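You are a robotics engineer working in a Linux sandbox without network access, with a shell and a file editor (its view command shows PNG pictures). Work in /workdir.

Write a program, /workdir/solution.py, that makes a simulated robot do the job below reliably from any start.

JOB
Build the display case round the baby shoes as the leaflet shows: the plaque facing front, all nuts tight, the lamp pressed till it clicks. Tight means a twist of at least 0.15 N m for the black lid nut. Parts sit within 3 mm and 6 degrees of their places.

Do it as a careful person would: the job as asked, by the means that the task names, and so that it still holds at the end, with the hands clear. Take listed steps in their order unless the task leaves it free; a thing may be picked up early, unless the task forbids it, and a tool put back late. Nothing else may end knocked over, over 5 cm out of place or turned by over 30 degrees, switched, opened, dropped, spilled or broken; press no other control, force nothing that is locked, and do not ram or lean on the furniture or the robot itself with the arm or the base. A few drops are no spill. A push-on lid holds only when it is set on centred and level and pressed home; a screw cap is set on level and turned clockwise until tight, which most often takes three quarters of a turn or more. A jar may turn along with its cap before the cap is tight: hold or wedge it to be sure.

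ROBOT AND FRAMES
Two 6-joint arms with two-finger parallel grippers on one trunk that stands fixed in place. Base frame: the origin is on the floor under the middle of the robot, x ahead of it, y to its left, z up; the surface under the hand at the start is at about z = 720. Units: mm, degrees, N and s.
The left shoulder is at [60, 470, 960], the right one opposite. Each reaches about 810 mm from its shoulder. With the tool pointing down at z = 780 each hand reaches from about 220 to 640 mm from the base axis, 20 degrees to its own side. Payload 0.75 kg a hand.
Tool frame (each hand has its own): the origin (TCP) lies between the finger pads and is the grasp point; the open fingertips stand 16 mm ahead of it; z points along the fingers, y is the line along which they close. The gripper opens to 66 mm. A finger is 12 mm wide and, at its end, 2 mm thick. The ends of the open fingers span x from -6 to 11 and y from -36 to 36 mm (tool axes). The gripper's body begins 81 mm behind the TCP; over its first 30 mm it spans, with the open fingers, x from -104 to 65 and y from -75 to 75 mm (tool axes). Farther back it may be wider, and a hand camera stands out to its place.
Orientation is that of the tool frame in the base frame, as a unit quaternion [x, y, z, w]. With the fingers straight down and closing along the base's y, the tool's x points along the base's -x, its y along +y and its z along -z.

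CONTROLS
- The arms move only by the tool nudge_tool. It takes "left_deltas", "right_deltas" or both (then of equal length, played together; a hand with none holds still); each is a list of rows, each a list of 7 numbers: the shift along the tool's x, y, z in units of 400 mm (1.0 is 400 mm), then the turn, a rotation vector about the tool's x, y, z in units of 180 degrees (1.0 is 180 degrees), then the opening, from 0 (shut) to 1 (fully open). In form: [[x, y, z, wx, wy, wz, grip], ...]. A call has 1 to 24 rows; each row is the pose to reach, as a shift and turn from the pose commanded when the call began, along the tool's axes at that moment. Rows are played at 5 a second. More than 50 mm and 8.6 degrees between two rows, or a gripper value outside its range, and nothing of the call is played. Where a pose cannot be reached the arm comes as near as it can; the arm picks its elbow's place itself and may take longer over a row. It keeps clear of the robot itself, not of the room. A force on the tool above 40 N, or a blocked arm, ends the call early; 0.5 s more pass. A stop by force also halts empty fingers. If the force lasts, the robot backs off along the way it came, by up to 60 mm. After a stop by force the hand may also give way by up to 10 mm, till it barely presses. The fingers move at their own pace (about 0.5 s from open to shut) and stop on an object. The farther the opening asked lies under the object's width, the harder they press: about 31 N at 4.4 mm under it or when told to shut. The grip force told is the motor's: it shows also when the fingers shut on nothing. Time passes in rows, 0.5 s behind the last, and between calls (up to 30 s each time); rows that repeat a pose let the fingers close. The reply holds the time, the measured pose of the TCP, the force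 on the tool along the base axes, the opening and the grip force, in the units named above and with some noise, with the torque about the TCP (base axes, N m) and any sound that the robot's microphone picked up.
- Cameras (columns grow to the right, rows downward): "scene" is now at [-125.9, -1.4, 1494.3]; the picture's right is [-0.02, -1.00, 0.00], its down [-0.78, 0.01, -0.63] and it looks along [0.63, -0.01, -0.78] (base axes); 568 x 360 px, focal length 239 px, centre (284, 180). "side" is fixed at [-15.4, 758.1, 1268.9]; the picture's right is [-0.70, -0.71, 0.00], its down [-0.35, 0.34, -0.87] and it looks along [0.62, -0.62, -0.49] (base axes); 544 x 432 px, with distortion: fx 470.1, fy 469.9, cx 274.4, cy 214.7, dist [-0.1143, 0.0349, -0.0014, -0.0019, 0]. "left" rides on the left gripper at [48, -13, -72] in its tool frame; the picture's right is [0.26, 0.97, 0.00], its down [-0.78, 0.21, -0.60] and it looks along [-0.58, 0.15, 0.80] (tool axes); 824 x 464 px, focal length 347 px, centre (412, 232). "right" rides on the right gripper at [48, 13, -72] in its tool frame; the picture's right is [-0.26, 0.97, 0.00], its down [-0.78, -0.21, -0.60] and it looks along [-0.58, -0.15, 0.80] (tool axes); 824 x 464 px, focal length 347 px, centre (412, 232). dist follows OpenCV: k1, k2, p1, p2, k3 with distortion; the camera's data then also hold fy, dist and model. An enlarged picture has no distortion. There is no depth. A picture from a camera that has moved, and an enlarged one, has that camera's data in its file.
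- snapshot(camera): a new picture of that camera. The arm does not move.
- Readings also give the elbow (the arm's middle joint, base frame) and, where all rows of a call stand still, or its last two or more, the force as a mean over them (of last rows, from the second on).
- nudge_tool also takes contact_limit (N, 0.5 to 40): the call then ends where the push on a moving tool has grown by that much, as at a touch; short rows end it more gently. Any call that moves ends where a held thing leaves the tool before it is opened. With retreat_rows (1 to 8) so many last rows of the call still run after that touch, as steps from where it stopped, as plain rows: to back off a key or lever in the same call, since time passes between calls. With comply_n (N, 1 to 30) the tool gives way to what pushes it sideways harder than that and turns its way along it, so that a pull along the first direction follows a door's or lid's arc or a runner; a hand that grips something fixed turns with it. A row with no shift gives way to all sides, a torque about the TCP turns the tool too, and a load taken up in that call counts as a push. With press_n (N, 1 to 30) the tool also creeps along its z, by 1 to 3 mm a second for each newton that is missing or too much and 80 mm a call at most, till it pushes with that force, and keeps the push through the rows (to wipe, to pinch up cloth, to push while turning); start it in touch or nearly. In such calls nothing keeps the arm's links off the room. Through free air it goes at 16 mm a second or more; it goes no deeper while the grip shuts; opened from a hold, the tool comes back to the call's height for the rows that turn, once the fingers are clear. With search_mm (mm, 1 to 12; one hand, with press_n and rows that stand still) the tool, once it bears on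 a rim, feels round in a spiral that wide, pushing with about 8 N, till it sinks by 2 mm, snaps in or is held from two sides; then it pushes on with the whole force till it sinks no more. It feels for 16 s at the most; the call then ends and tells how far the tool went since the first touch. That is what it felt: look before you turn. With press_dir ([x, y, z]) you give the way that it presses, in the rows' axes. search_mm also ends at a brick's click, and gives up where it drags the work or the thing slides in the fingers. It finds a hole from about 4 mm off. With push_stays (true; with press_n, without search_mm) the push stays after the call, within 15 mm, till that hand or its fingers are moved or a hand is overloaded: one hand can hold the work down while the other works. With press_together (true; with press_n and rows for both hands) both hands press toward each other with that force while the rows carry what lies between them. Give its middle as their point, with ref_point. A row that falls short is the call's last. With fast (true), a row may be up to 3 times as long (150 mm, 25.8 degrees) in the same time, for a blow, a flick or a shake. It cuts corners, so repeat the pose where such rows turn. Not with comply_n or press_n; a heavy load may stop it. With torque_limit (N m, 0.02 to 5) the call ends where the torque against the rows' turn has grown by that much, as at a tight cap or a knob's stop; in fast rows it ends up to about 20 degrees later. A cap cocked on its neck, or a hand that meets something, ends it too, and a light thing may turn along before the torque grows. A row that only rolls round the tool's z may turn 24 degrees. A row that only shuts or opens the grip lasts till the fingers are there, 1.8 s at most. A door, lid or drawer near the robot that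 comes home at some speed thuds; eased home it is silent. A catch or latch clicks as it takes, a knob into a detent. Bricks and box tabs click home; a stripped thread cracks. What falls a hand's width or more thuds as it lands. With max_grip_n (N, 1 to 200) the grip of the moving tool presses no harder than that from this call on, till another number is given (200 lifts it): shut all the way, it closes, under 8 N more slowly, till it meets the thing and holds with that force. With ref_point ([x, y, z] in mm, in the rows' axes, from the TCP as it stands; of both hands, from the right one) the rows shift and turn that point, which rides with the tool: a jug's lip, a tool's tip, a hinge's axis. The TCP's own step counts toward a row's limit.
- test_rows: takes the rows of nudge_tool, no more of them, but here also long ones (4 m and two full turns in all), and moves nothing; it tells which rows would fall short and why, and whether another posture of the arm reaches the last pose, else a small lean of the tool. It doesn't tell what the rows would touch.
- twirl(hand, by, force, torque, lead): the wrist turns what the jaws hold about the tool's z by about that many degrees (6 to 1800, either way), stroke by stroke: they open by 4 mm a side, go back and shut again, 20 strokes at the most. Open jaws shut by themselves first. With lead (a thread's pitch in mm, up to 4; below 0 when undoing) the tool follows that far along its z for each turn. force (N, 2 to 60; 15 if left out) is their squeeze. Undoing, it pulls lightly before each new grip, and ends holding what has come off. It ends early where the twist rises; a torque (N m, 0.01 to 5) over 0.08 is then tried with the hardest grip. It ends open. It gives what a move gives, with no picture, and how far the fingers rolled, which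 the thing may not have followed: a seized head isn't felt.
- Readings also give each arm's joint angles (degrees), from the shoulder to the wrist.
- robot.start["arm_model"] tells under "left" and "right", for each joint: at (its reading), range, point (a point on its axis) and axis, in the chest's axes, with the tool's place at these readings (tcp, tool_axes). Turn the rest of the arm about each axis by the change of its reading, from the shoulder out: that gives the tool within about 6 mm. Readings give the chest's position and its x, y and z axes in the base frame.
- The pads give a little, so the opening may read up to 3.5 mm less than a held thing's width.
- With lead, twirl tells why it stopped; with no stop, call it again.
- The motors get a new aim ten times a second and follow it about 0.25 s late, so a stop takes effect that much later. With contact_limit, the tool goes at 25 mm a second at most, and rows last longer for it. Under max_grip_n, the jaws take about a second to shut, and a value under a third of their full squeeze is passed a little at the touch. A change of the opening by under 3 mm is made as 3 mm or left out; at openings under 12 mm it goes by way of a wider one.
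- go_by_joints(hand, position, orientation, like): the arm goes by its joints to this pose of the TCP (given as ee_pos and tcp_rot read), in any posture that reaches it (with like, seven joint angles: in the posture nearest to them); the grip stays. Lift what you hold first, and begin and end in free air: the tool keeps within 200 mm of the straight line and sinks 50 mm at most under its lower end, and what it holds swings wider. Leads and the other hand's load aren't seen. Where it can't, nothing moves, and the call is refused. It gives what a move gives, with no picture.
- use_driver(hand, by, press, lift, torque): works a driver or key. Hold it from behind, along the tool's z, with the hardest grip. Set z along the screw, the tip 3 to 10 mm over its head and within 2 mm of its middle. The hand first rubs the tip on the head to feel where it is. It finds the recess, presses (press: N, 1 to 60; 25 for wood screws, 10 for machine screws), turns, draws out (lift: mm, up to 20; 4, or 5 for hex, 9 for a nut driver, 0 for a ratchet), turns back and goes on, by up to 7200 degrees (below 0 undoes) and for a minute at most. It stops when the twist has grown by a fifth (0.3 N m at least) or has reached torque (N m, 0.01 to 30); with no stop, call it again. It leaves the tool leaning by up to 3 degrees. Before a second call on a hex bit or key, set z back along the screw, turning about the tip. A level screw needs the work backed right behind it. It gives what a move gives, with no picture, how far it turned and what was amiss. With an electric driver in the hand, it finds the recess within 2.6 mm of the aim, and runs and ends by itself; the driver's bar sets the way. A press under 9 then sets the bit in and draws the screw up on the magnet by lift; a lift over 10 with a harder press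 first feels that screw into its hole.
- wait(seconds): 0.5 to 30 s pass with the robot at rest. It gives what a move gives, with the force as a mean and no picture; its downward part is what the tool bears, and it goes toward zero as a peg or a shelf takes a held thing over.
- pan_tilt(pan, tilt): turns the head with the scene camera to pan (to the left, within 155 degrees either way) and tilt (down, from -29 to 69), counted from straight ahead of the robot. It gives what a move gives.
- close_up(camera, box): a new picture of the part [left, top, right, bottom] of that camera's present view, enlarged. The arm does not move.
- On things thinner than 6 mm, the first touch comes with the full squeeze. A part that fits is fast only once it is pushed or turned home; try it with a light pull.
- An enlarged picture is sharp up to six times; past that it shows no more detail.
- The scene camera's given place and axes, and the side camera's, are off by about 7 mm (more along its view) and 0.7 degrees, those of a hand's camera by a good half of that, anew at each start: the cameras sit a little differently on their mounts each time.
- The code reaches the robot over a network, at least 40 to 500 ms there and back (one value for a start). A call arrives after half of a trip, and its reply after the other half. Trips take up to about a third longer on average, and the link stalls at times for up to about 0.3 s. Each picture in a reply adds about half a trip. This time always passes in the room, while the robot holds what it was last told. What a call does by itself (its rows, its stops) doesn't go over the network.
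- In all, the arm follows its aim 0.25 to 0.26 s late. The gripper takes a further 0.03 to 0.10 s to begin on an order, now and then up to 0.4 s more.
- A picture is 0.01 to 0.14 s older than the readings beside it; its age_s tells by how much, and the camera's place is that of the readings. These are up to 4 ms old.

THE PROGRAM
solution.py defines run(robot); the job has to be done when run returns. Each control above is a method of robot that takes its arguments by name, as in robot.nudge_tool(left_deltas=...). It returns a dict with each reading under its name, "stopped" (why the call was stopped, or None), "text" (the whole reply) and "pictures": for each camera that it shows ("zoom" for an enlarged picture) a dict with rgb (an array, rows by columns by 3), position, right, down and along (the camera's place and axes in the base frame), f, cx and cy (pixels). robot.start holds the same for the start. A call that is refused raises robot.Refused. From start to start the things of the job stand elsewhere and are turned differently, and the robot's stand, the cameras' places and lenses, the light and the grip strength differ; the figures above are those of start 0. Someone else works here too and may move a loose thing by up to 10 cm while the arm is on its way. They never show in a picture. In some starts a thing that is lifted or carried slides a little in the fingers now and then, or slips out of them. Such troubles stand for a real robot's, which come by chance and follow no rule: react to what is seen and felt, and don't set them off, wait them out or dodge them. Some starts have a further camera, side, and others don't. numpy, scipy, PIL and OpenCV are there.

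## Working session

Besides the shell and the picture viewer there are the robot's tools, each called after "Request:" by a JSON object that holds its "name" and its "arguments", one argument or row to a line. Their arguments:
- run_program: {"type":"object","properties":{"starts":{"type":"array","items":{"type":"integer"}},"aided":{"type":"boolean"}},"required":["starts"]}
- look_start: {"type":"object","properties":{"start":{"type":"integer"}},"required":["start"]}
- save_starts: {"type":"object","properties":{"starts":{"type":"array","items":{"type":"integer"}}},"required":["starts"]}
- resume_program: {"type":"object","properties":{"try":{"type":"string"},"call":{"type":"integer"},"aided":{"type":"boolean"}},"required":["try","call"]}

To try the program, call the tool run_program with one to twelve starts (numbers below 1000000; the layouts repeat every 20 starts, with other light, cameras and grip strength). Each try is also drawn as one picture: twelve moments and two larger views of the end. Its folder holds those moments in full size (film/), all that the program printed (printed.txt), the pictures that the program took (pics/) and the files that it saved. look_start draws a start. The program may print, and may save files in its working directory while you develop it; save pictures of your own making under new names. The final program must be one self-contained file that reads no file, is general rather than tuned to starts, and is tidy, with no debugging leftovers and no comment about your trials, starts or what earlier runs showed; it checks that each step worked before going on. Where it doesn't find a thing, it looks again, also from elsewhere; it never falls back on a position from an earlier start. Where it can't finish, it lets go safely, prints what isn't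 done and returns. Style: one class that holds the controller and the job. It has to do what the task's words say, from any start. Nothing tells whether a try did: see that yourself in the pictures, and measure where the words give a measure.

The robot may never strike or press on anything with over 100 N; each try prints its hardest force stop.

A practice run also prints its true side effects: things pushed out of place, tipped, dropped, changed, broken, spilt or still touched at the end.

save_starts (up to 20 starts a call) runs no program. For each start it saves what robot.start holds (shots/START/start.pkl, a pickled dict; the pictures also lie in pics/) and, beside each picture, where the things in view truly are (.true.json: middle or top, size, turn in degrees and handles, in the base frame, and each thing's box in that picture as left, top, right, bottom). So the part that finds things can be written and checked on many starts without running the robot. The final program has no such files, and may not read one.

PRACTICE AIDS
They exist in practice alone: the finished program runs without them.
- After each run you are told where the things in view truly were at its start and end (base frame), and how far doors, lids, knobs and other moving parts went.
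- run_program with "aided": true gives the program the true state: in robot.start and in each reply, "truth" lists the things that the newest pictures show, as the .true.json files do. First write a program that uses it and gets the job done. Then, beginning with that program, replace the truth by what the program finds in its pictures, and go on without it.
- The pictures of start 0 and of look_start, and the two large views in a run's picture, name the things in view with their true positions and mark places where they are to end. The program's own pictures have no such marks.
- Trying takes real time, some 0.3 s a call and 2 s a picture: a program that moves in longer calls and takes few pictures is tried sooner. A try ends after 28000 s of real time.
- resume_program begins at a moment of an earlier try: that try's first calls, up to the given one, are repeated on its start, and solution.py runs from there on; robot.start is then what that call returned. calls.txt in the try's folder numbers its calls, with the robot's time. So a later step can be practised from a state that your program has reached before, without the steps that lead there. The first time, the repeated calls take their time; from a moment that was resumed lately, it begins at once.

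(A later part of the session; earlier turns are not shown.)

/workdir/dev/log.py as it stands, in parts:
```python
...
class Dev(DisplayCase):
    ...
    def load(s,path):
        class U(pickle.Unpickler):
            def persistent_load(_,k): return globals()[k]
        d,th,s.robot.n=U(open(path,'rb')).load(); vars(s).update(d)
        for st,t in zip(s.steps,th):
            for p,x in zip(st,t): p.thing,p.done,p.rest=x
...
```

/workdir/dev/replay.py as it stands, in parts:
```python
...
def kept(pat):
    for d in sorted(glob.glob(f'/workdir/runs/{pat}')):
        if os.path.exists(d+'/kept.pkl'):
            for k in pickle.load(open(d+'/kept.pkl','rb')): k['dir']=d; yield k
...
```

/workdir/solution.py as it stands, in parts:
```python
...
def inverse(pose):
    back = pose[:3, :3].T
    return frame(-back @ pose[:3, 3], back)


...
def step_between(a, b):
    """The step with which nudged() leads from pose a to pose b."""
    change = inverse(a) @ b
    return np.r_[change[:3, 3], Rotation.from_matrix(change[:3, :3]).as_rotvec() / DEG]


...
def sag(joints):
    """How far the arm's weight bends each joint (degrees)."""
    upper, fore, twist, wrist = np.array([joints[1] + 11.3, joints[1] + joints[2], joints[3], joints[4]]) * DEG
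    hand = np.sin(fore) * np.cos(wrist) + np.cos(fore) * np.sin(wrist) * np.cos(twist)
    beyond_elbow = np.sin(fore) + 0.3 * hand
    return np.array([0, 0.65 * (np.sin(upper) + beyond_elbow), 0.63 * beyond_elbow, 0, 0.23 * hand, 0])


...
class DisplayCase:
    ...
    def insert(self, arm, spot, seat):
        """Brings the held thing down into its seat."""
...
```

```bash
cd /workdir && awk -F'[][ ]' '$2>=813 && $2<=880' runs/017_start207/log.txt | cut -c1-200 | head -90; ls runs/017_start207/ov | awk -F. '$1>=813 && $1<=850' | tr '\n' ' '
```

```text
[813 t811]   lower 1.5 [ 0.4 -0.3  5.8 -0.  -0.1  0.3] F [-3.1, 5.5, 9.5]
[813 t811] seated [ 0.4 -0.3  5.8 -0.  -0.1  0.3]
[818 t817]      see scene base ok m0.60 n90 [-0.2  0.   0.4  0.  -0.1  0. ] sd [0.3 0.1 0.6 0.1 0.1 0.1]
[818 t817]      see scene nut ok m0.89 n20 [ 0.7  0.9 -1.1 -0.5  0.6 -0.2] sd [5.5 4.2 8.4 1.1 1.3 1.8]
[819 t817]      see left base NO m0.36 n37 [ 0.3 -0.6  0.8  0.  -0.  -0.1] sd [0.2 0.1 0.4 0.2 0.2 0.1]
[819 t817]      see left post ok m0.81 n22 [-0.5 -0.  -1.2  0.   0.4 -0.1] sd [0.4 0.4 1.  0.3 0.3 0.3]
[819 t817]      see left post ok m0.77 n15 [ 0.1  0.   0.   0.  -0.3  0. ] sd [0.2 1.  1.4 0.3 0.3 0.3]
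[819 t817]      see left post ok m0.68 n18 [ 0.2 -0.2 -0.2  0.  -0.3 -0. ] sd [0.2 0.7 1.3 0.3 0.2 0.3]
[819 t817]      see left post NO m0.31 n16 [ 0.  -0.1 -0.   0.1  0.   0. ] sd [0.9 0.7 1.4 0.3 0.3 0.3]
[819 t817]      see left nut ok m0.76 n60 [-0.8 -0.9  2.8  0.3 -0.3  2.5] sd [0.2 0.2 0.4 1.2 1.2 1.5]
[819 t817]   seen True
[819 t817] released [-0.1 -0.3  4.4 -0.1 -0.2  2.1]
[819 t817] TURN right tilt -0.0 rows 20
[822 t827]      see right base NO m0.44 n66 [ 1.  -1.1  0.4 -0.2 -0.   0. ] sd [0.2 0.1 0.4 0.1 0.2 0.1]
[822 t827]      see right post ok m0.68 n59 [ 0.7 -0.3 -1.  -0.   0.3 -0. ] sd [0.2 0.4 0.9 0.3 0.2 0.3]
[822 t827]      see right post NO m0.43 n5 [ 0.1 -0.  -0.   0.  -0.  -0. ] sd [0.4 1.2 1.4 0.3 0.3 0.3]
[822 t827]      see right post ok m0.53 n24 [ 0.6  0.1  0.2 -0.  -0.1  0.3] sd [0.2 0.7 1.2 0.3 0.3 0.3]
[822 t827]      see right post ok m0.72 n130 [-0.3 -0.3 -0.2  0.1  0.3  0. ] sd [1.  0.6 0.6 0.2 0.3 0.3]
[822 t827]      see right nut ok m0.74 n82 [ 0.4 -1.1  3.3  0.1  0.1  0.8] sd [0.1 0.1 0.4 0.5 0.5 0.9]
[824 t828]      see right base NO m0.39 n77 [-0.1 -0.   0.5 -0.  -0.1 -0.1] sd [0.1 0.1 0.4 0.1 0.1 0.1]
[824 t828]      see right post ok m0.60 n60 [-0.2  0.1  0.4 -0.2  0.3  0. ] sd [0.2 0.3 0.7 0.2 0.1 0.2]
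[824 t828]      see right post ok m0.60 n137 [-0.3 -0.3  0.2  0.   0.3  0.1] sd [0.9 0.6 0.5 0.2 0.3 0.3]
[824 t828]      see right nut ok m0.71 n84 [ 0.4 -0.9  3.1 -0.  -0.1  0.6] sd [0.1 0.1 0.3 0.4 0.5 0.9]
[829 t834] SETBACK the fingers missed the nut
[830 t835] TURN right tilt -0.0 rows 20
[832 t837]      see right base ok m0.52 n49 [ 0.9 -0.6  1.1 -0.2  0.1 -0.1] sd [0.1 0.1 0.3 0.2 0.1 0.1]
[832 t837]      see right post ok m0.80 n35 [-0.   0.2 -0.8 -0.   0.1 -0. ] sd [0.2 0.3 0.9 0.2 0.1 0.3]
[832 t837]      see right post ok m0.66 n132 [-0.5 -0.3  1.4  0.  -0.1 -0.3] sd [0.2 0.9 0.5 0.3 0.1 0.3]
[832 t837]      see right post ok m0.71 n27 [ 0.3 -0.1  0.1  0.1  0.1 -0. ] sd [0.3 0.6 0.8 0.2 0.2 0.3]
[832 t837]      see right nut ok m0.68 n83 [-0.1 -0.8  1.6  0.  -0.1  0.7] sd [0.1 0.1 0.4 0.6 0.5 0.9]
[834 t838]      see right base ok m0.53 n51 [ 0.2 -0.4 -0.  -0.1 -0.1  0.1] sd [0.1 0.1 0.3 0.1 0.1 0.1]
[834 t838]      see right post ok m0.79 n37 [-0.1  0.4 -1.2 -0.1  0.1 -0. ] sd [0.1 0.2 0.7 0.2 0.1 0.3]
[834 t838]      see right post ok m0.65 n138 [-0.4 -0.2  0.8  0.1 -0.1 -0.3] sd [0.1 0.8 0.5 0.2 0.1 0.2]
[834 t838]      see right post NO m0.50 n16 [ 0.2 -0.1 -0.1  0.   0.1 -0. ] sd [0.3 0.6 0.9 0.3 0.2 0.3]
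[834 t838]      see right nut ok m0.62 n85 [-0.1 -0.6  1.7  0.7 -0.3  1.5] sd [0.1 0.1 0.3 0.6 0.5 0.9]
[838 t844]    CALL nudge_tool {'torque_limit': 0.27} stopped stopped in row 5 (right hand): the held thing left the tool; the commanded pose is now the measured one right joints allow a turn about the
[838 t844]   stroke 33.69 0.0 z [-0.  -0.2  4.   0.  -0.   0. ] gap 0.0 [0.4, -1.3, 0.1] [-0.08, -0.01, 0.08] stopped in row 5 (right hand): the held thing left the tool; the commanded pose is now the
[843 t854]      see right base ok m0.57 n55 [ 0.5 -0.6  0.5 -0.2  0.  -0.1] sd [0.1 0.1 0.3 0.1 0.2 0.1]
[843 t854]      see right post ok m0.67 n46 [-0.2  0.3 -0.8 -0.   0.1 -0.1] sd [0.1 0.2 0.5 0.2 0.1 0.2]
[843 t854]      see right post ok m0.66 n95 [-0.4 -0.6  1.7  0.1 -0.3 -0.1] sd [0.2 0.9 0.4 0.3 0.1 0.3]
[843 t854]      see right post NO m0.40 n12 [ 0.2 -0.1 -0.1  0.   0.1 -0. ] sd [0.3 0.6 0.8 0.3 0.3 0.3]
[843 t854]      see right nut ok m0.61 n89 [-0.1 -0.9  1.1  0.1  0.7 -0.6] sd [0.1 0.1 0.2 0.4 0.4 0.8]
[847 t862]   stroke 149.55 33.69 z [ 0.  -0.2  3.8  0.   0.  -0. ] gap 20.8 [6.5, 7.5, 1.0] [-0.15, 0.17, 0.13] None
[850 t868]      see right base ok m0.58 n55 [-0.1 -1.1  0.8 -0.3  0.1 -0.2] sd [0.1 0.1 0.3 0.1 0.2 0.1]
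[850 t868]      see right post ok m0.69 n45 [-0.2  0.3 -1.1  0.   0.1 -0.1] sd [0.1 0.2 0.5 0.2 0.1 0.2]
[850 t868]      see right post ok m0.68 n98 [-0.4 -0.5  1.5  0.1 -0.3 -0.1] sd [0.2 0.9 0.4 0.3 0.1 0.3]
[850 t868]      see right post NO m0.40 n12 [ 0.2 -0.1 -0.1  0.   0.1 -0. ] sd [0.3 0.6 0.8 0.3 0.3 0.3]
[850 t868]      see right nut ok m0.56 n90 [-0.2 -1.1  1.3 -0.1  1.5 -1.2] sd [0.1 0.1 0.2 0.4 0.4 0.9]
[854 t876]   stroke 149.65 183.24 z [-0.  -0.2  3.3 -0.   0.1  0. ] gap 20.2 [4.0, 5.5, 3.0] [-0.16, 0.27, 0.09] None
[857 t882]      see right base ok m0.59 n53 [-0.5 -1.4  0.2 -0.3  0.1 -0.3] sd [0.1 0.1 0.3 0.1 0.2 0.1]
[857 t882]      see right post ok m0.79 n44 [-0.5  0.3 -1.5 -0.   0.  -0.3] sd [0.1 0.2 0.5 0.2 0.1 0.2]
[857 t882]      see right post ok m0.67 n95 [-0.4 -0.3  1.5  0.1 -0.3 -0.1] sd [0.2 0.9 0.4 0.3 0.1 0.3]
[857 t882]      see right post NO m0.40 n12 [ 0.3 -0.2 -0.1  0.   0.  -0. ] sd [0.3 0.6 0.8 0.3 0.3 0.3]
[857 t882]      see right nut ok m0.50 n90 [-0.2 -1.2  1.7 -0.1  1.3 -1.1] sd [0.1 0.1 0.2 0.4 0.4 0.9]
[862 t891]   stroke 149.78 332.89 z [-0.  -0.2  3.  -0.   0.1 -0. ] gap 19.8 [1.7, 2.6, 0.7] [0.03, 0.07, 0.09] None
[865 t896]      see right base ok m0.55 n53 [-0.8 -1.5  0.4 -0.3  0.2 -0.3] sd [0.1 0.1 0.4 0.2 0.2 0.1]
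[865 t896]      see right post ok m0.71 n43 [-0.6  0.3 -1.1  0.   0.1 -0.3] sd [0.1 0.2 0.5 0.2 0.1 0.2]
[865 t896]      see right post ok m0.64 n90 [-0.5 -0.4  1.6  0.1 -0.3 -0. ] sd [0.2 0.9 0.4 0.3 0.1 0.3]
[865 t896]      see right post NO m0.38 n12 [ 0.3 -0.2 -0.1  0.   0.  -0. ] sd [0.3 0.6 0.8 0.3 0.3 0.3]
[865 t896]      see right nut ok m0.52 n90 [-0.1 -1.2  1.6  0.4  1.3 -1.6] sd [0.1 0.1 0.2 0.4 0.4 0.9]
[870 t905]   stroke 149.77 482.67 z [ 0.  -0.2  2.6  0.   0.1 -0. ] gap 20.2 [3.5, 4.4, 1.6] [-0.14, 0.07, 0.08] None
[873 t911]      see right base ok m0.56 n53 [-0.7 -1.6  0.3 -0.3  0.2 -0.4] sd [0.1 0.1 0.4 0.2 0.2 0.1]
[873 t911]      see right post ok m0.68 n48 [-0.4  0.3 -1.5 -0.   0.  -0.3] sd [0.1 0.2 0.4 0.2 0.1 0.2]
[873 t911]      see right post ok m0.63 n83 [-0.4  0.   1.3  0.  -0.4 -0. ] sd [0.2 0.9 0.4 0.3 0.1 0.3]
[873 t911]      see right post NO m0.39 n12 [ 0.2 -0.2 -0.1  0.1  0.1 -0. ] sd [0.3 0.6 0.8 0.3 0.3 0.3]
[873 t911]      see right nut ok m0.65 n90 [-0.1 -1.1  1.4  0.3  0.7 -0.3] sd [0.1 0.1 0.1 0.4 0.4 0.8]
[878 t920]   stroke 149.64 632.44 z [-0.  -0.2  2.2  0.   0.  -0. ] gap 20.2 [1.4, 0.7, 3.5] [-0.13, 0.1, 0.12] None
0818.jpg 0819.jpg 0822.jpg 0824.jpg 0832.jpg 0834.jpg 0843.jpg 0850.jpg 
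```

```bash
cd /workdir && python3 dev/sheet.py /tmp/a.jpg runs/017_start207 819 824 834 850 -c 2 -s 1 && python3 - <<'E'
import pickle,numpy as np
np.set_printoptions(precision=1,suppress=True,linewidth=200)
m=pickle.load(open('runs/017_start207/moves.pkl','rb'))
for x in m:
    if 819<=x['n']<=880: print(x['n'],x['arm'],'k',x['k'],'miss',x['miss'],'F',x['F'],'got-want',x['got']-x['want'],'q',x['got'])
E
```

```text
820 left k 19 miss [ 1.1 -0.9 -0.2] F [-2.1, -1.3, -1.5] got-want [-0.5  0.2 -0.1  0.3 -0.1 -0.9] q [ 11.9 -19.8 118.3  -1.4  82.8  12.2]
821 right k 19 miss [ 0.8 -1.3  4.6] F [-7.8, -8.4, -1.2] got-want [-0.1 -0.7  0.3 -0.1 -0.1  0.4] q [ 48.5  41.4  54.9   2.   83.  -66.5]
823 right k 3 miss [ 1.2  0.8 -1.7] F [0.3, 0.8, 2.1] got-want [-0.   0.6 -0.8  0.   0.4 -0.1] q [ 48.5  43.5  56.2   2.   80.3 -67.3]
825 right k 2 miss [ 0.3 -0.8 -1.5] F [1.4, 1.1, 1.7] got-want [-0.   0.   0.2 -0.1 -0.2 -0.2] q [ 48.5  43.8  59.    1.9  77.1 -67.4]
826 right k 2 miss [-0.7 -0.6 -1. ] F [0.8, 0.5, 2.1] got-want [-0.   0.2 -0.2  0.1  0.4  0.2] q [ 48.5  44.4  59.2   2.1  76.7 -67. ]
827 right k 1 miss [-0.7 -1.4 -3.7] F [7.5, 8.3, -1.1] got-want [-0.   0.   0.7  0.  -0.5 -0.1] q [ 48.5  44.2  60.1   2.   75.7 -67.2]
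828 right k 1 miss [0.9 0.4 2.5] F [-3.6, -4.6, -1.8] got-want [-0.  -0.1 -0.3 -0.1  0.2  0. ] q [ 48.5  44.1  59.1   2.   76.5 -67.1]
830 right k 4 miss [ 0.6  0.1 -2.3] F [0.3, 0.0, -3.5] got-want [-0.   0.4 -0.4  0.   0.2 -0. ] q [ 48.5  42.4  53.8   2.   83.4 -67.2]
831 right k 6 miss [ 0.9 -0.8  0.8] F [-0.2, -1.9, -0.4] got-want [-0.1 -0.1  0.  -0.  -0.  -0.1] q [ 48.6  42.6  53.5   1.8  83.8 -37. ]
833 right k 3 miss [0.4 0.2 1.2] F [1.6, 1.8, 1.3] got-want [ 0.  -0.1 -0.  -0.1 -0.  -0.1] q [ 48.6  43.2  55.9   1.7  80.7 -37. ]
835 right k 3 miss [0.5 0.2 0.1] F [1.5, 1.7, 3.4] got-want [-0.   0.1 -0.2 -0.   0.1 -0. ] q [ 48.6  44.2  57.7   1.8  78.  -37. ]
836 right k 2 miss [ 0.5  0.4 -0.2] F [1.6, 1.5, 2.2] got-want [-0.   0.2 -0.3  0.   0.1 -0. ] q [ 48.6  44.7  58.3   1.8  77.  -37. ]
838 right k 20 miss [2.  5.5 1.8] F [0.4, -1.3, 0.1] got-want [   0.6   -0.6    0.7   -0.9   -0.8 -115.4] q [48.5 45.1 57.2  1.8 77.7 -3.3]
840 right k 4 miss [-0.8 -1.  -2.9] F [-0.7, -0.6, -4.7] got-want [ 0.   0.1  0.3 -0.1 -0.   0.2] q [48.5 43.6 52.9  1.7 84.2 -3. ]
842 right k 20 miss [ 0.2 -1.9 -5.3] F [8.0, 8.7, -1.4] got-want [-0.1  0.3  0.4 -0.1 -0.3  0.3] q [ 48.6  45.1  58.8   1.7  76.5 -36.5]
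844 right k 1 miss [ 0.  -0.3 -3.6] F [0.0, -0.8, -2.7] got-want [-0.   0.6 -0.5  0.1  0.4 -0.2] q [ 48.6  45.1  58.2   1.8  77.2 -36.9]
845 right k 1 miss [-0.4  0.  -3. ] F [4.7, 5.0, -1.6] got-want [ 0.1  0.4 -0.2 -0.1  0.1  0. ] q [ 48.7  44.9  58.5   1.7  76.9 -36.7]
847 right k 20 miss [-2.7 -1.  -2.8] F [6.5, 7.5, 1.0] got-want [ 0.2 -0.   0.6 -0.1 -0.  -0.1] q [ 48.   45.8  57.    2.6  78.5 112.1]
849 right k 20 miss [-0.2 -1.2 -4.7] F [8.0, 8.5, -1.2] got-want [-0.1  0.5  0.1  0.1 -0.   0.1] q [ 48.6  45.2  58.6   1.8  76.8 -36.6]
851 right k 1 miss [-1.1 -1.6 -5.9] F [6.4, 6.1, -1.1] got-want [-0.   0.2  0.7 -0.  -0.6 -0.1] q [ 48.6  44.6  59.7   1.8  76.2 -36.7]
852 right k 1 miss [-0.9 -0.7 -2.3] F [-1.0, -1.1, -2.8] got-want [ 0.   0.2  0.1 -0.   0.1 -0. ] q [ 48.7  44.6  59.    1.8  76.9 -36.6]
854 right k 20 miss [-3.7 -1.2 -1.2] F [4.0, 5.5, 3.0] got-want [ 0.1 -0.1  0.4  0.2  0.5 -0.1] q [ 47.9  45.6  57.    2.9  78.9 112.2]
856 right k 20 miss [-0.3 -1.  -5.8] F [8.8, 9.3, -1.0] got-want [-0.   0.5  0.1 -0.1 -0.2  0.5] q [ 48.7  45.2  58.9   1.7  76.5 -36. ]
858 right k 1 miss [-0.4 -1.1 -5.3] F [8.5, 8.5, -0.9] got-want [-0.   0.4  0.3 -0.1 -0.3  0.1] q [ 48.7  44.5  59.9   1.7  76.1 -36.2]
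859 right k 1 miss [-0.8 -1.4 -4.9] F [0.6, 0.2, -2.7] got-want [-0.   0.4  0.3 -0.1 -0.1  0.1] q [ 48.7  44.5  59.9   1.7  76.3 -36.1]
860 right k 1 miss [-0.7 -1.1 -4.4] F [0.0, 0.1, -2.8] got-want [-0.   0.3  0.3  0.  -0.2  0.1] q [ 48.7  44.4  59.9   1.8  76.2 -36.2]
862 right k 20 miss [-3.8 -1.3 -4.3] F [1.7, 2.6, 0.7] got-want [ 0.1  0.4  0.1  0.3  0.6 -0. ] q [ 47.9  45.9  57.2   3.   78.8 112.5]
864 right k 20 miss [-1.1 -2.2 -5.3] F [4.3, 3.9, -2.0] got-want [-0.1  0.3  0.4  0.1 -0.   0.3] q [ 48.6  44.8  59.5   1.9  76.4 -36. ]
866 right k 1 miss [-0.5 -1.5 -4.8] F [8.4, 8.5, -0.7] got-want [-0.1  0.4  0.2 -0.  -0.1  0.1] q [ 48.6  44.2  60.4   1.9  76.  -36. ]
867 right k 1 miss [-0.7 -1.5 -3.8] F [0.8, 0.1, -3.9] got-want [-0.   0.3  0.2 -0.   0.1 -0.1] q [ 48.7  44.2  60.3   1.9  76.1 -36.1]
868 right k 1 miss [-0.5 -1.  -2.5] F [-1.0, -1.7, -3.3] got-want [-0.   0.2  0.2 -0.1 -0.1 -0.1] q [ 48.7  44.   60.4   1.8  76.  -36.1]
870 right k 20 miss [-3.7 -1.9 -2.6] F [3.5, 4.4, 1.6] got-want [ 0.2  0.4 -0.2 -0.   1.1  0.1] q [ 48.   45.6  57.4   2.7  79.  113. ]
872 right k 20 miss [-1.4 -2.2 -5.9] F [4.8, 5.3, -2.3] got-want [-0.   0.2  0.7 -0.  -0.4  0.5] q [ 48.7  44.5  60.3   1.7  75.8 -35.6]
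874 right k 1 miss [-1.3 -1.7 -5. ] F [8.4, 8.4, -2.4] got-want [ 0.   0.2  0.5 -0.1 -0.2 -0. ] q [ 48.7  43.9  61.1   1.7  75.6 -35.7]
875 right k 1 miss [-0.9 -1.1 -4. ] F [-0.3, -0.4, -3.2] got-want [ 0.   0.3  0.1 -0.1  0.   0. ] q [ 48.7  44.   60.7   1.7  75.9 -35.7]
876 right k 1 miss [ 0.2  0.2 -1.6] F [1.0, 1.2, -1.9] got-want [ 0.   0.2 -0.1 -0.  -0.1  0.1] q [ 48.7  43.9  60.5   1.8  75.8 -35.6]
878 right k 20 miss [-2.5 -2.9 -1.6] F [1.4, 0.7, 3.5] got-want [-0.   0.4 -0.3  0.1  1.3 -0.1] q [ 47.8  45.4  57.8   2.8  78.9 113. ]
880 right k 20 miss [-0.2 -1.7 -4.8] F [8.2, 9.1, -1.5] got-want [-0.1  0.5  0.1 -0.1  0.1  0.4] q [ 48.7  44.5  60.1   1.6  76.  -35.3]
```

View /tmp/a.jpg

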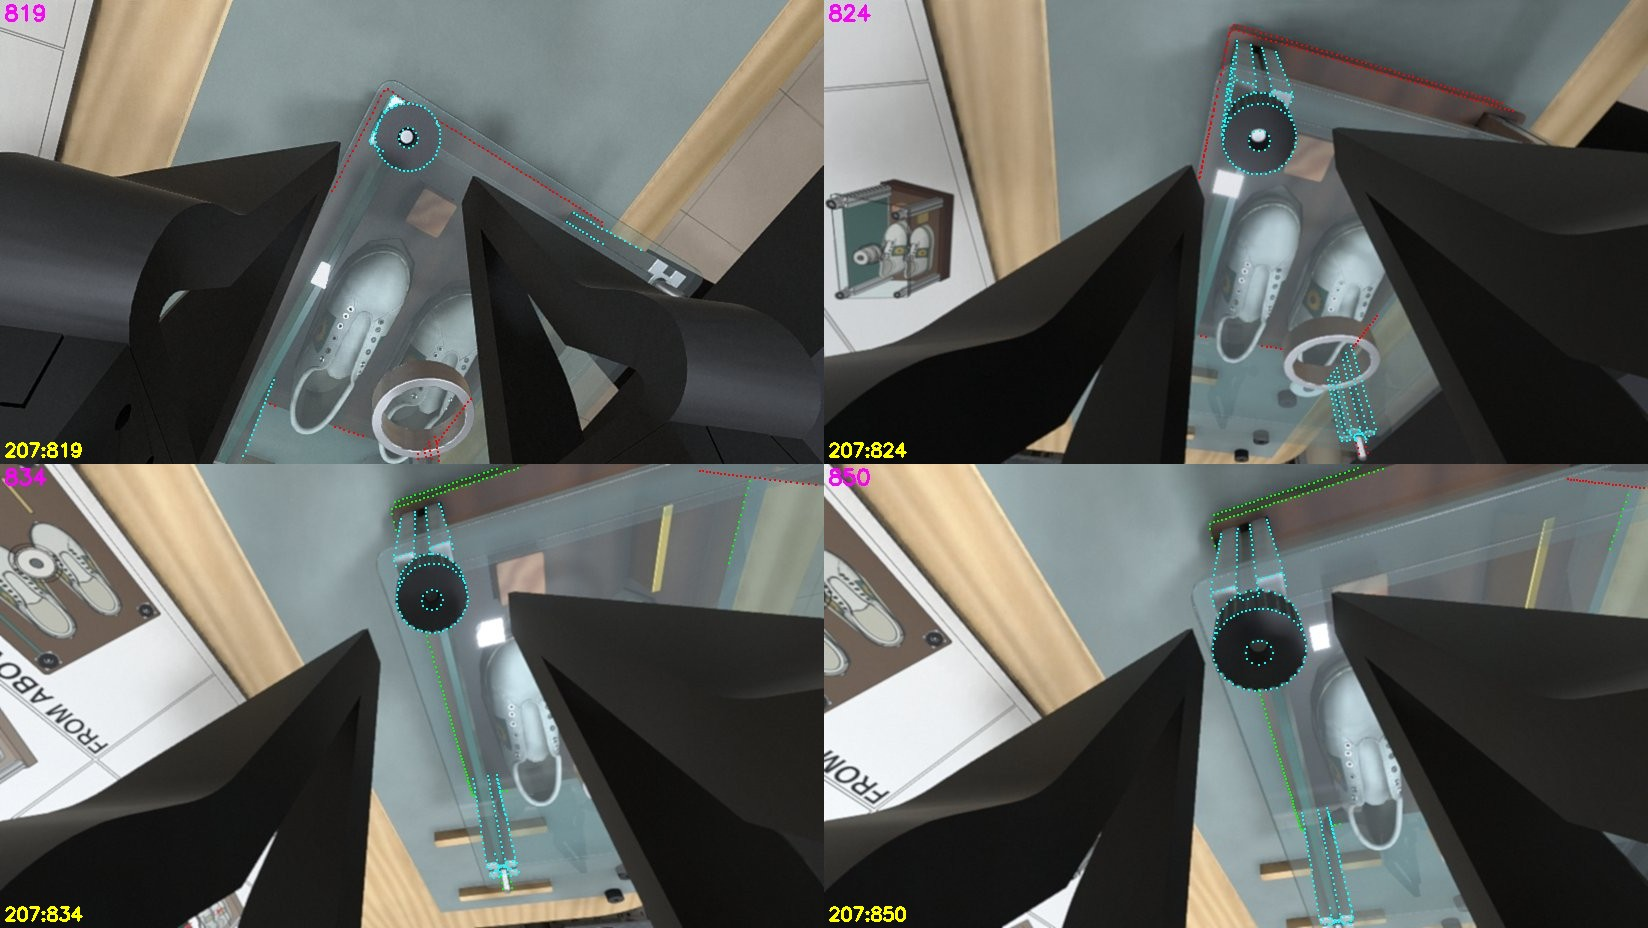

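```bash
cd /workdir && cat > /tmp/k.py <<'E'
import pickle,sys,numpy as np
sys.path.insert(0,'/workdir')
import importlib.util
src=open('/workdir/solution.py').read().split('import pickle,time')[0]; exec(src)
np.set_printoptions(precision=2,suppress=True,linewidth=220)
K=pickle.load(open('runs/017_start207/kept.pkl','rb'))
for k in K:
    if k['name']=='nut' and 790<=k['n']<=930 and k['cam']!='scene':
        t=k['tool'][0 if k['cam']=='left' else 1]
        print(k['n'],k['cam'],k['held'],'f',round(k['f']),'start',(inverse(t)@k['start'])[:3,3],'fit',(inverse(t)@k['pose'])[:3,3],'m',round(k['match'],2),'cam',inverse(t)[:3,3])
m=pickle.load(open('runs/017_start207/moves.pkl','rb'))
for x in m:
    if 819<=x['n']<=880: 
        s=np.clip((x['want']-x['prev'])/0.04,-1,1)
        print(x['n'],'k',x['k'],'miss',x['miss'],'dq',(x['want']-x['q0'])[1:3],'last',(x['want']-x['prev'])[1:3],'got-want',(x['got']-x['want'])[[1,2,4]],'got-aim-sag',(x['got']-x['aim']-sag(x['got']))[[1,2,4]],'trim',x['trim'][:,1],x['trim'][:,2])
E
python3 /tmp/k.py
```

```text
794 left False f 347 start [ 0.57  0.04 87.3 ] fit [ 0.86 -0.25 83.47] m 0.48 cam [ 50.6  -11.19 -77.59]
796 left False f 347 start [ 0.43 -0.23 39.47] fit [ 1.7  -0.75 36.97] m 0.45 cam [ 50.6  -11.19 -77.59]
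802 left True f 347 start [ 1.67  0.   19.32] fit [ 2.22 -0.14 17.75] m 0.48 cam [ 50.6  -11.17 -77.57]
806 left True f 347 start [ 1.67 -0.01 18.85] fit [ 1.56 -0.31 17.21] m 0.5 cam [ 50.59 -11.17 -77.57]
809 left True f 347 start [ 1.67 -0.01 18.85] fit [ 1.69  0.02 18.76] m 0.49 cam [ 50.6  -11.13 -77.57]
819 left False f 347 start [ 5.16  0.28 43.49] fit [ 6.25 -0.89 40.9 ] m 0.76 cam [ 50.61 -11.13 -77.57]
822 right False f 347 start [ 2.71  0.1  69.57] fit [ 3.89  0.24 66.27] m 0.74 cam [ 42.87   7.05 -67.24]
824 right False f 347 start [ 3.41  1.3  42.75] fit [ 4.35  1.43 39.67] m 0.71 cam [ 42.87   7.05 -67.24]
832 right False f 347 start [ 3.31  0.35 64.12] fit [ 4.07  0.45 62.53] m 0.68 cam [ 42.86   7.04 -67.24]
834 right False f 347 start [ 3.72  0.52 45.61] fit [ 4.3   0.62 43.92] m 0.62 cam [ 42.86   7.04 -67.24]
843 right False f 347 start [ 1.95  0.17 13.35] fit [ 2.88  0.26 12.27] m 0.61 cam [ 42.86   7.04 -67.24]
850 right False f 347 start [ 3.13  0.35 13.9 ] fit [ 4.25  0.52 12.63] m 0.56 cam [ 42.86   7.04 -67.23]
857 right False f 347 start [ 3.79  1.01 13.38] fit [ 5.01  1.18 11.66] m 0.5 cam [ 42.86   7.04 -67.23]
865 right False f 347 start [ 2.64  0.56 13.83] fit [ 3.88  0.69 12.19] m 0.52 cam [ 42.86   7.04 -67.23]
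873 right False f 347 start [ 2.74  0.16 13.22] fit [ 3.87  0.31 11.81] m 0.65 cam [ 42.86   7.04 -67.23]
881 right False f 347 start [ 3.1  1.3 14.4] fit [ 4.17  1.29 13.08] m 0.61 cam [ 42.86   7.03 -67.23]
888 right False f 347 start [ 2.94 -0.19 14.31] fit [ 3.96 -0.11 12.88] m 0.63 cam [ 42.86   7.03 -67.23]
895 right False f 347 start [ 4.2   1.32 14.16] fit [ 5.31  1.3  12.67] m 0.62 cam [ 42.86   7.03 -67.23]
903 right False f 347 start [ 3.02  0.67 14.2 ] fit [ 4.22  0.73 12.71] m 0.58 cam [ 42.86   7.03 -67.23]
910 right False f 347 start [ 3.96  0.73 13.79] fit [ 5.14  0.74 12.16] m 0.66 cam [ 42.86   7.03 -67.23]
920 right False f 347 start [ 3.75  0.54 59.82] fit [ 4.71  0.77 57.79] m 0.65 cam [ 42.86   7.03 -67.23]
922 right False f 347 start [ 4.11  0.7  43.93] fit [ 4.93  0.8  41.89] m 0.61 cam [ 42.86   7.03 -67.23]
929 right False f 347 start [ 2.83  0.11 66.57] fit [ 3.8   0.12 63.85] m 0.6 cam [ 42.86   7.03 -67.23]
820 k 19 miss [ 1.11 -0.87 -0.25] dq [-69.14  69.23] last [0. 0.] got-want [ 0.19 -0.11 -0.07] got-aim-sag [ 0.09 -0.21  0.09] trim [-0.11 -0.06] [-0.02 -0.07]
821 k 19 miss [ 0.78 -1.35  4.61] dq [ 63.04 -64.14] last [0. 0.] got-want [-0.66  0.33 -0.06] got-aim-sag [-0.7   0.53 -0.12] trim [ 0.1  -0.17] [0.33 0.07]
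823 k 3 miss [ 1.15  0.79 -1.65] dq [1.45 2.11] last [0.21 0.24] got-want [ 0.61 -0.81  0.4 ] got-aim-sag [-0.51 -1.02  0.41] trim [-0.2  -0.47] [0.48 0.22]
825 k 2 miss [ 0.26 -0.76 -1.48] dq [0.26 2.55] last [0.08 0.56] got-want [ 0.03  0.24 -0.21] got-aim-sag [-0.73 -0.45  0.04] trim [-0.02 -0.1 ] [ 0.24 -0.27]
826 k 2 miss [-0.68 -0.57 -0.97] dq [0.37 0.39] last [0.09 0.09] got-want [ 0.21 -0.2   0.42] got-aim-sag [-0.53 -0.75  0.54] trim [-0.01 -0.09] [ 0.31 -0.13]
827 k 1 miss [-0.68 -1.42 -3.69] dq [-0.21  0.21] last [-0.21  0.21] got-want [ 0.    0.71 -0.53] got-aim-sag [ 0.71  0.05 -0.16] trim [0.05 0.04] [ 0.25 -0.25]
828 k 1 miss [0.86 0.36 2.5 ] dq [-0.   -0.71] last [-0.   -0.71] got-want [-0.09 -0.31  0.23] got-aim-sag [0.   0.57 0.06] trim [0.05 0.04] [0.46 0.18]
830 k 4 miss [ 0.64  0.07 -2.34] dq [-2.04 -4.9 ] last [-0.13 -0.54] got-want [ 0.45 -0.37  0.18] got-aim-sag [1.1  0.34 0.14] trim [ 0.01 -0.  ] [0.28 0.09]
831 k 6 miss [ 0.87 -0.76  0.85] dq [ 0.28 -0.32] last [0. 0.] got-want [-0.11  0.03 -0.01] got-aim-sag [-0.09  0.13  0.04] trim [ 0.01 -0.  ] [0.19 0.06]
833 k 3 miss [0.38 0.16 1.16] dq [0.72 2.46] last [0.11 0.29] got-want [-0.11 -0.02 -0.04] got-aim-sag [-0.8  -0.37  0.06] trim [-0.03 -0.04] [0.19 0.06]
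835 k 3 miss [0.45 0.18 0.06] dq [0.88 2.03] last [0.13 0.24] got-want [ 0.12 -0.23  0.12] got-aim-sag [-0.63 -0.6   0.2 ] trim [-0.06 -0.11] [0.19 0.05]
836 k 2 miss [ 0.5   0.41 -0.17] dq [0.27 0.86] last [0.06 0.2 ] got-want [ 0.18 -0.3   0.13] got-aim-sag [-0.5  -0.81  0.29] trim [-0.03 -0.03] [ 0.12 -0.09]
838 k 20 miss [2.04 5.52 1.81] dq [ 0.94 -1.82] last [-0.11  0.2 ] got-want [-0.56  0.71 -0.84] got-aim-sag [ 0.06 -0.12  0.13] trim [0.03 0.08] [ 0.03 -0.27]
840 k 4 miss [-0.76 -0.97 -2.9 ] dq [-1.7  -4.51] last [-0.11 -0.49] got-want [ 0.14  0.29 -0.03] got-aim-sag [ 0.84  0.73 -0.01] trim [0.03 0.08] [ 0.03 -0.27]
842 k 20 miss [ 0.2  -1.85 -5.34] dq [1.11 5.5 ] last [-0.16  0.3 ] got-want [ 0.34  0.4  -0.35] got-aim-sag [ 1.07 -0.31 -0.12] trim [0.03 0.08] [ 0.03 -0.27]
844 k 1 miss [ 0.   -0.32 -3.59] dq [-0.56 -0.13] last [-0.56 -0.13] got-want [ 0.64 -0.5   0.41] got-aim-sag [ 1.32 -0.06  0.43] trim [0.03 0.08] [ 0.03 -0.27]
845 k 1 miss [-0.37  0.01 -3.05] dq [-0.64  0.5 ] last [-0.64  0.5 ] got-want [ 0.41 -0.17  0.09] got-aim-sag [ 1.09 -0.86  0.33] trim [0.03 0.08] [ 0.03 -0.27]
847 k 20 miss [-2.68 -1.   -2.85] dq [ 0.86 -2.13] last [-0.11  0.21] got-want [-0.01  0.58 -0.04] got-aim-sag [ 0.62  0.12 -0.05] trim [0.03 0.08] [ 0.03 -0.27]
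849 k 20 miss [-0.16 -1.24 -4.69] dq [-1.13  1.58] last [-0.16  0.29] got-want [ 0.46  0.06 -0.02] got-aim-sag [ 1.14 -0.63  0.22] trim [0.03 0.08] [ 0.03 -0.27]
851 k 1 miss [-1.15 -1.65 -5.9 ] dq [-0.76  0.37] last [-0.76  0.37] got-want [ 0.22  0.74 -0.55] got-aim-sag [ 0.9   0.05 -0.37] trim [0.03 0.08] [ 0.03 -0.27]
852 k 1 miss [-0.94 -0.69 -2.34] dq [-0.21 -0.75] last [-0.21 -0.75] got-want [0.21 0.05 0.14] got-aim-sag [0.9  0.5  0.16] trim [0.03 0.08] [ 0.03 -0.27]
854 k 20 miss [-3.66 -1.18 -1.16] dq [ 1.   -2.02] last [-0.11  0.21] got-want [-0.07  0.37  0.48] got-aim-sag [ 0.58 -0.1   0.59] trim [0.03 0.08] [ 0.03 -0.27]
856 k 20 miss [-0.34 -0.98 -5.83] dq [-0.97  1.54] last [-0.16  0.29] got-want [ 0.54  0.12 -0.17] got-aim-sag [ 1.22 -0.57  0.06] trim [0.03 0.08] [ 0.03 -0.27]
858 k 1 miss [-0.4  -1.13 -5.3 ] dq [-1.03  0.74] last [-1.03  0.74] got-want [ 0.41  0.27 -0.26] got-aim-sag [ 1.1  -0.43 -0.02] trim [0.03 0.08] [ 0.03 -0.27]
859 k 1 miss [-0.79 -1.45 -4.91] dq [-0.41 -0.27] last [-0.41 -0.27] got-want [ 0.36  0.28 -0.11] got-aim-sag [ 1.04  0.73 -0.09] trim [0.03 0.08] [ 0.03 -0.27]
860 k 1 miss [-0.71 -1.14 -4.41] dq [-0.36 -0.28] last [-0.36 -0.28] got-want [ 0.29  0.31 -0.2 ] got-aim-sag [ 0.97  0.76 -0.18] trim [0.03 0.08] [ 0.03 -0.27]
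862 k 20 miss [-3.76 -1.28 -4.3 ] dq [ 0.98 -2.46] last [-0.11  0.21] got-want [0.41 0.1  0.63] got-aim-sag [ 0.88 -0.13  0.66] trim [0.03 0.08] [ 0.03 -0.27]
864 k 20 miss [-1.08 -2.24 -5.27] dq [-1.4   1.92] last [-0.16  0.29] got-want [ 0.34  0.39 -0.03] got-aim-sag [ 1.03 -0.3   0.21] trim [0.03 0.08] [ 0.03 -0.27]
866 k 1 miss [-0.46 -1.51 -4.79] dq [-0.92  0.62] last [-0.92  0.62] got-want [ 0.39  0.2  -0.06] got-aim-sag [ 1.08 -0.5   0.18] trim [0.03 0.08] [ 0.03 -0.27]
867 k 1 miss [-0.66 -1.51 -3.78] dq [-0.39 -0.2 ] last [-0.39 -0.2 ] got-want [0.3  0.17 0.05] got-aim-sag [0.98 0.62 0.08] trim [0.03 0.08] [ 0.03 -0.27]
868 k 1 miss [-0.45 -0.99 -2.55] dq [-0.3  -0.18] last [-0.3  -0.18] got-want [ 0.16  0.2  -0.06] got-aim-sag [0.84 0.65 0.18] trim [0.03 0.08] [ 0.03 -0.27]
870 k 20 miss [-3.69 -1.88 -2.63] dq [ 1.14 -2.49] last [-0.11  0.21] got-want [ 0.39 -0.18  1.13] got-aim-sag [ 0.84 -0.37  1.16] trim [0.03 0.08] [ 0.03 -0.27]
872 k 20 miss [-1.41 -2.19 -5.87] dq [-1.29  1.99] last [-0.15  0.29] got-want [ 0.24  0.7  -0.35] got-aim-sag [ 0.93  0.01 -0.11] trim [0.03 0.08] [ 0.03 -0.27]
874 k 1 miss [-1.27 -1.65 -4.97] dq [-0.79  0.26] last [-0.79  0.26] got-want [ 0.24  0.51 -0.24] got-aim-sag [ 0.93 -0.18 -0.13] trim [0.03 0.08] [ 0.03 -0.27]
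875 k 1 miss [-0.88 -1.08 -3.95] dq [-0.24 -0.52] last [-0.24 -0.52] got-want [0.35 0.12 0.05] got-aim-sag [1.03 0.57 0.07] trim [0.03 0.08] [ 0.03 -0.27]
876 k 1 miss [ 0.23  0.24 -1.6 ] dq [-0.34 -0.13] last [-0.34 -0.13] got-want [ 0.22 -0.09 -0.08] got-aim-sag [0.9  0.36 0.15] trim [0.03 0.08] [ 0.03 -0.27]
878 k 20 miss [-2.52 -2.88 -1.62] dq [ 1.06 -2.18] last [-0.11  0.21] got-want [ 0.37 -0.34  1.34] got-aim-sag [ 0.84 -0.56  1.39] trim [0.03 0.08] [ 0.03 -0.27]
880 k 20 miss [-0.15 -1.68 -4.76] dq [-1.25  2.04] last [-0.15  0.29] got-want [0.47 0.06 0.07] got-aim-sag [ 1.15 -0.64  0.31] trim [0.03 0.08] [ 0.03 -0.27]
```

```bash
cd /workdir && grep -E "fingers (ok|NO)" runs/017_start207/log.txt | cut -c1-200; cat > /tmp/k2.py <<'E'
import pickle,sys,json,glob,numpy as np
src=open('/workdir/solution.py').read().split('import pickle,time')[0]; exec(src)
np.set_printoptions(precision=1,suppress=True,linewidth=220)
for s in (201,203,205,207,212,213,218,220):
    K=pickle.load(open(f'runs/017_start{s}/kept.pkl','rb'))
    for cam in ('left','right'):
        ks=[k for k in K if k['cam']==cam]
        f=[k for k in ks if k['name']=='fingers']
        i=0 if cam=='left' else 1
        first=inverse(f[0]['start']); 
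        print(s,cam,'given',first[:3,3],'after cal',step_between(first,inverse(f[-1]['pose'])),inverse(f[-1]['pose'])[:3,3],'end',inverse(ks[-1]['tool'][i])[:3,3],[round(k['match'],2) for k in f])
E
python3 /tmp/k2.py; python3 dev/sheet.py /tmp/a.jpg runs/017_start207 $(grep -E "right fingers (ok|NO)" runs/017_start207/log.txt | sed 's/^\[\([0-9]*\).*/\1/' | tr '\n' ' ') -c 2 -s 1
```

```text
[13 t15]      see left fingers ok m0.93 n62 [-2.9 -2.3  5.5  0.3 -0.1  0.6] sd [0.1 0.1 0.2 0.2 0.1 0.1]
[15 t18]      see left fingers ok m0.98 n65 [-0.   0.   0.1  0.2 -0.2  0.4] sd [0.1 0.1 0.2 0.2 0.2 0.2]
[17 t22]      see left fingers ok m0.97 n100 [ 0.1  0.  -0.   0.2 -0.3  0.7] sd [0.1 0.  0.3 0.2 0.1 0.2]
[20 t29]      see left fingers ok m0.71 n62 [-0.1  0.   0.1  0.  -0.   0. ] sd [0.1 0.1 0.2 0.2 0.2 0.1]
[23 t37]      see right fingers ok m0.85 n76 [ 5.   6.4 -4.9 -1.3  0.2 -1.9] sd [0.  0.  0.1 0.1 0.1 0.1]
[25 t40]      see right fingers ok m0.63 n77 [-0.8  0.9  1.6 -0.1 -0.2 -1.2] sd [0.1 0.1 0.2 0.2 0.1 0.1]
[27 t44]      see right fingers ok m0.58 n115 [-1.2  0.8  2.1 -1.  -0.2 -2.3] sd [0.2 0.1 0.4 0.2 0.1 0.2]
[30 t52]      see right fingers ok m0.50 n77 [ 0.1 -0.5 -0.9  0.2 -0.2  0.2] sd [0.1 0.1 0.2 0.2 0.1 0.1]
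201 left given [ 48.  -12.6 -71.4] after cal [ 0.  -3.4  5.8  0.1  0.5 -0.2] [ 47.3 -12.4 -64.7] end [ 47.2 -12.2 -64.8] [np.float64(0.98), np.float64(0.96), np.float64(0.85), np.float64(0.75)]
201 right given [ 48.9  13.1 -72.7] after cal [ 0.4 -2.1 -0.5 -0.1 -0.3  0.5] [ 50.8  14.  -71.8] end [ 50.6  14.  -71.8] [np.float64(0.98), np.float64(0.95), np.float64(0.98), np.float64(0.74)]
203 left given [ 47.6 -13.  -71.8] after cal [ 0.9 -1.3 -0.3  0.3 -0.  -0.1] [ 49.  -12.5 -71.3] end [ 48.9 -12.5 -71.4] [np.float64(0.99), np.float64(0.99), np.float64(0.91), np.float64(0.94)]
203 right given [ 48.4  13.2 -72.3] after cal [-4.1 -2.2  2.4 -0.2 -0.4  0.6] [ 49.8   9.4 -69. ] end [ 49.7   9.1 -69.2] [np.float64(0.98), np.float64(0.97), np.float64(0.92), np.float64(0.91)]
205 left given [ 48.2 -12.1 -71.3] after cal [-4.6 -1.8 -3.4  0.   0.6 -0.1] [ 50.4 -17.4 -72.9] end [ 50.3 -16.9 -72.8] [np.float64(0.96), np.float64(0.97), np.float64(0.88), np.float64(0.86)]
205 right given [ 48.4  12.5 -72.7] after cal [-0.7  0.1 -2.7 -0.6 -0.4  0.2] [ 50.   12.2 -74.9] end [ 49.7  12.1 -74.8] [np.float64(0.99), np.float64(0.94), np.float64(0.94), np.float64(0.83)]
207 left given [ 48.  -12.6 -71.8] after cal [ 1.9  1.5 -5.9 -0.   0.6 -0.2] [ 50.7 -11.3 -77.4] end [ 50.6 -11.1 -77.5] [np.float64(0.93), np.float64(0.98), np.float64(0.97), np.float64(0.71)]
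207 right given [ 48.6  12.9 -72.8] after cal [-3.6  2.2  8.   0.1 -1.2  0.7] [ 43.2   7.8 -67.7] end [ 42.8   7.  -67.2] [np.float64(0.85), np.float64(0.63), np.float64(0.58), np.float64(0.5)]
212 left given [ 48.5 -12.4 -71.5] after cal [-8.5 -0.5 -2.2  0.2  0.4 -0.1] [ 48.  -21.1 -73.1] end [ 47.8 -21.2 -72.9] [np.float64(0.95), np.float64(0.99), np.float64(0.88), np.float64(0.97)]
212 right given [ 49.1  12.4 -73.1] after cal [ 2.4 -3.2 -1.9 -0.1 -0.4  0.9] [ 52.1  15.7 -72.7] end [ 52.   15.8 -73. ] [np.float64(0.98), np.float64(0.97), np.float64(0.88), np.float64(0.93)]
213 left given [ 47.8 -13.1 -71.2] after cal [ 1.  -1.7  0.1  0.   0.3  0.2] [ 49.3 -12.4 -70.1] end [ 49.  -12.1 -69.9] [np.float64(0.99), np.float64(0.97), np.float64(0.92), np.float64(0.84)]
213 right given [ 48.3  13.4 -72.9] after cal [-3.1 -2.2  3.1  0.  -0.2  0.3] [ 49.   10.3 -69.1] end [ 48.8  10.3 -69.2] [np.float64(0.99), np.float64(0.93), np.float64(0.96), np.float64(0.76)]
218 left given [ 47.9 -12.9 -71.7] after cal [ 0.5 -2.7 -3.8 -0.8  0.1 -0.5] [ 52.3 -13.5 -73.1] end [ 51.8 -13.1 -73.2] [np.float64(0.98), np.float64(0.99), np.float64(0.85), np.float64(0.91)]
218 right given [ 48.1  13.  -72.5] after cal [-0.8  0.3 -0.5 -0.2 -0.   0.5] [ 48.3  12.3 -73. ] end [ 48.4  12.4 -73.2] [np.float64(0.99), np.float64(0.94), np.float64(0.92), np.float64(0.93)]
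220 left given [ 48.2 -12.4 -71.7] after cal [-2.7 -0.4 -4.1  0.  -0.1 -0.3] [ 50.2 -15.8 -74.7] end [ 50.  -16.  -74.5] [np.float64(0.98), np.float64(0.99), np.float64(0.92), np.float64(0.98)]
220 right given [ 48.7  12.8 -72.6] after cal [ 0.1 -3.3 -8.4 -0.3 -0.4  0. ] [ 56.1  14.9 -77.4] end [ 55.9  14.8 -77.5] [np.float64(0.99), np.float64(0.95), np.float64(0.86), np.float64(0.96)]
```

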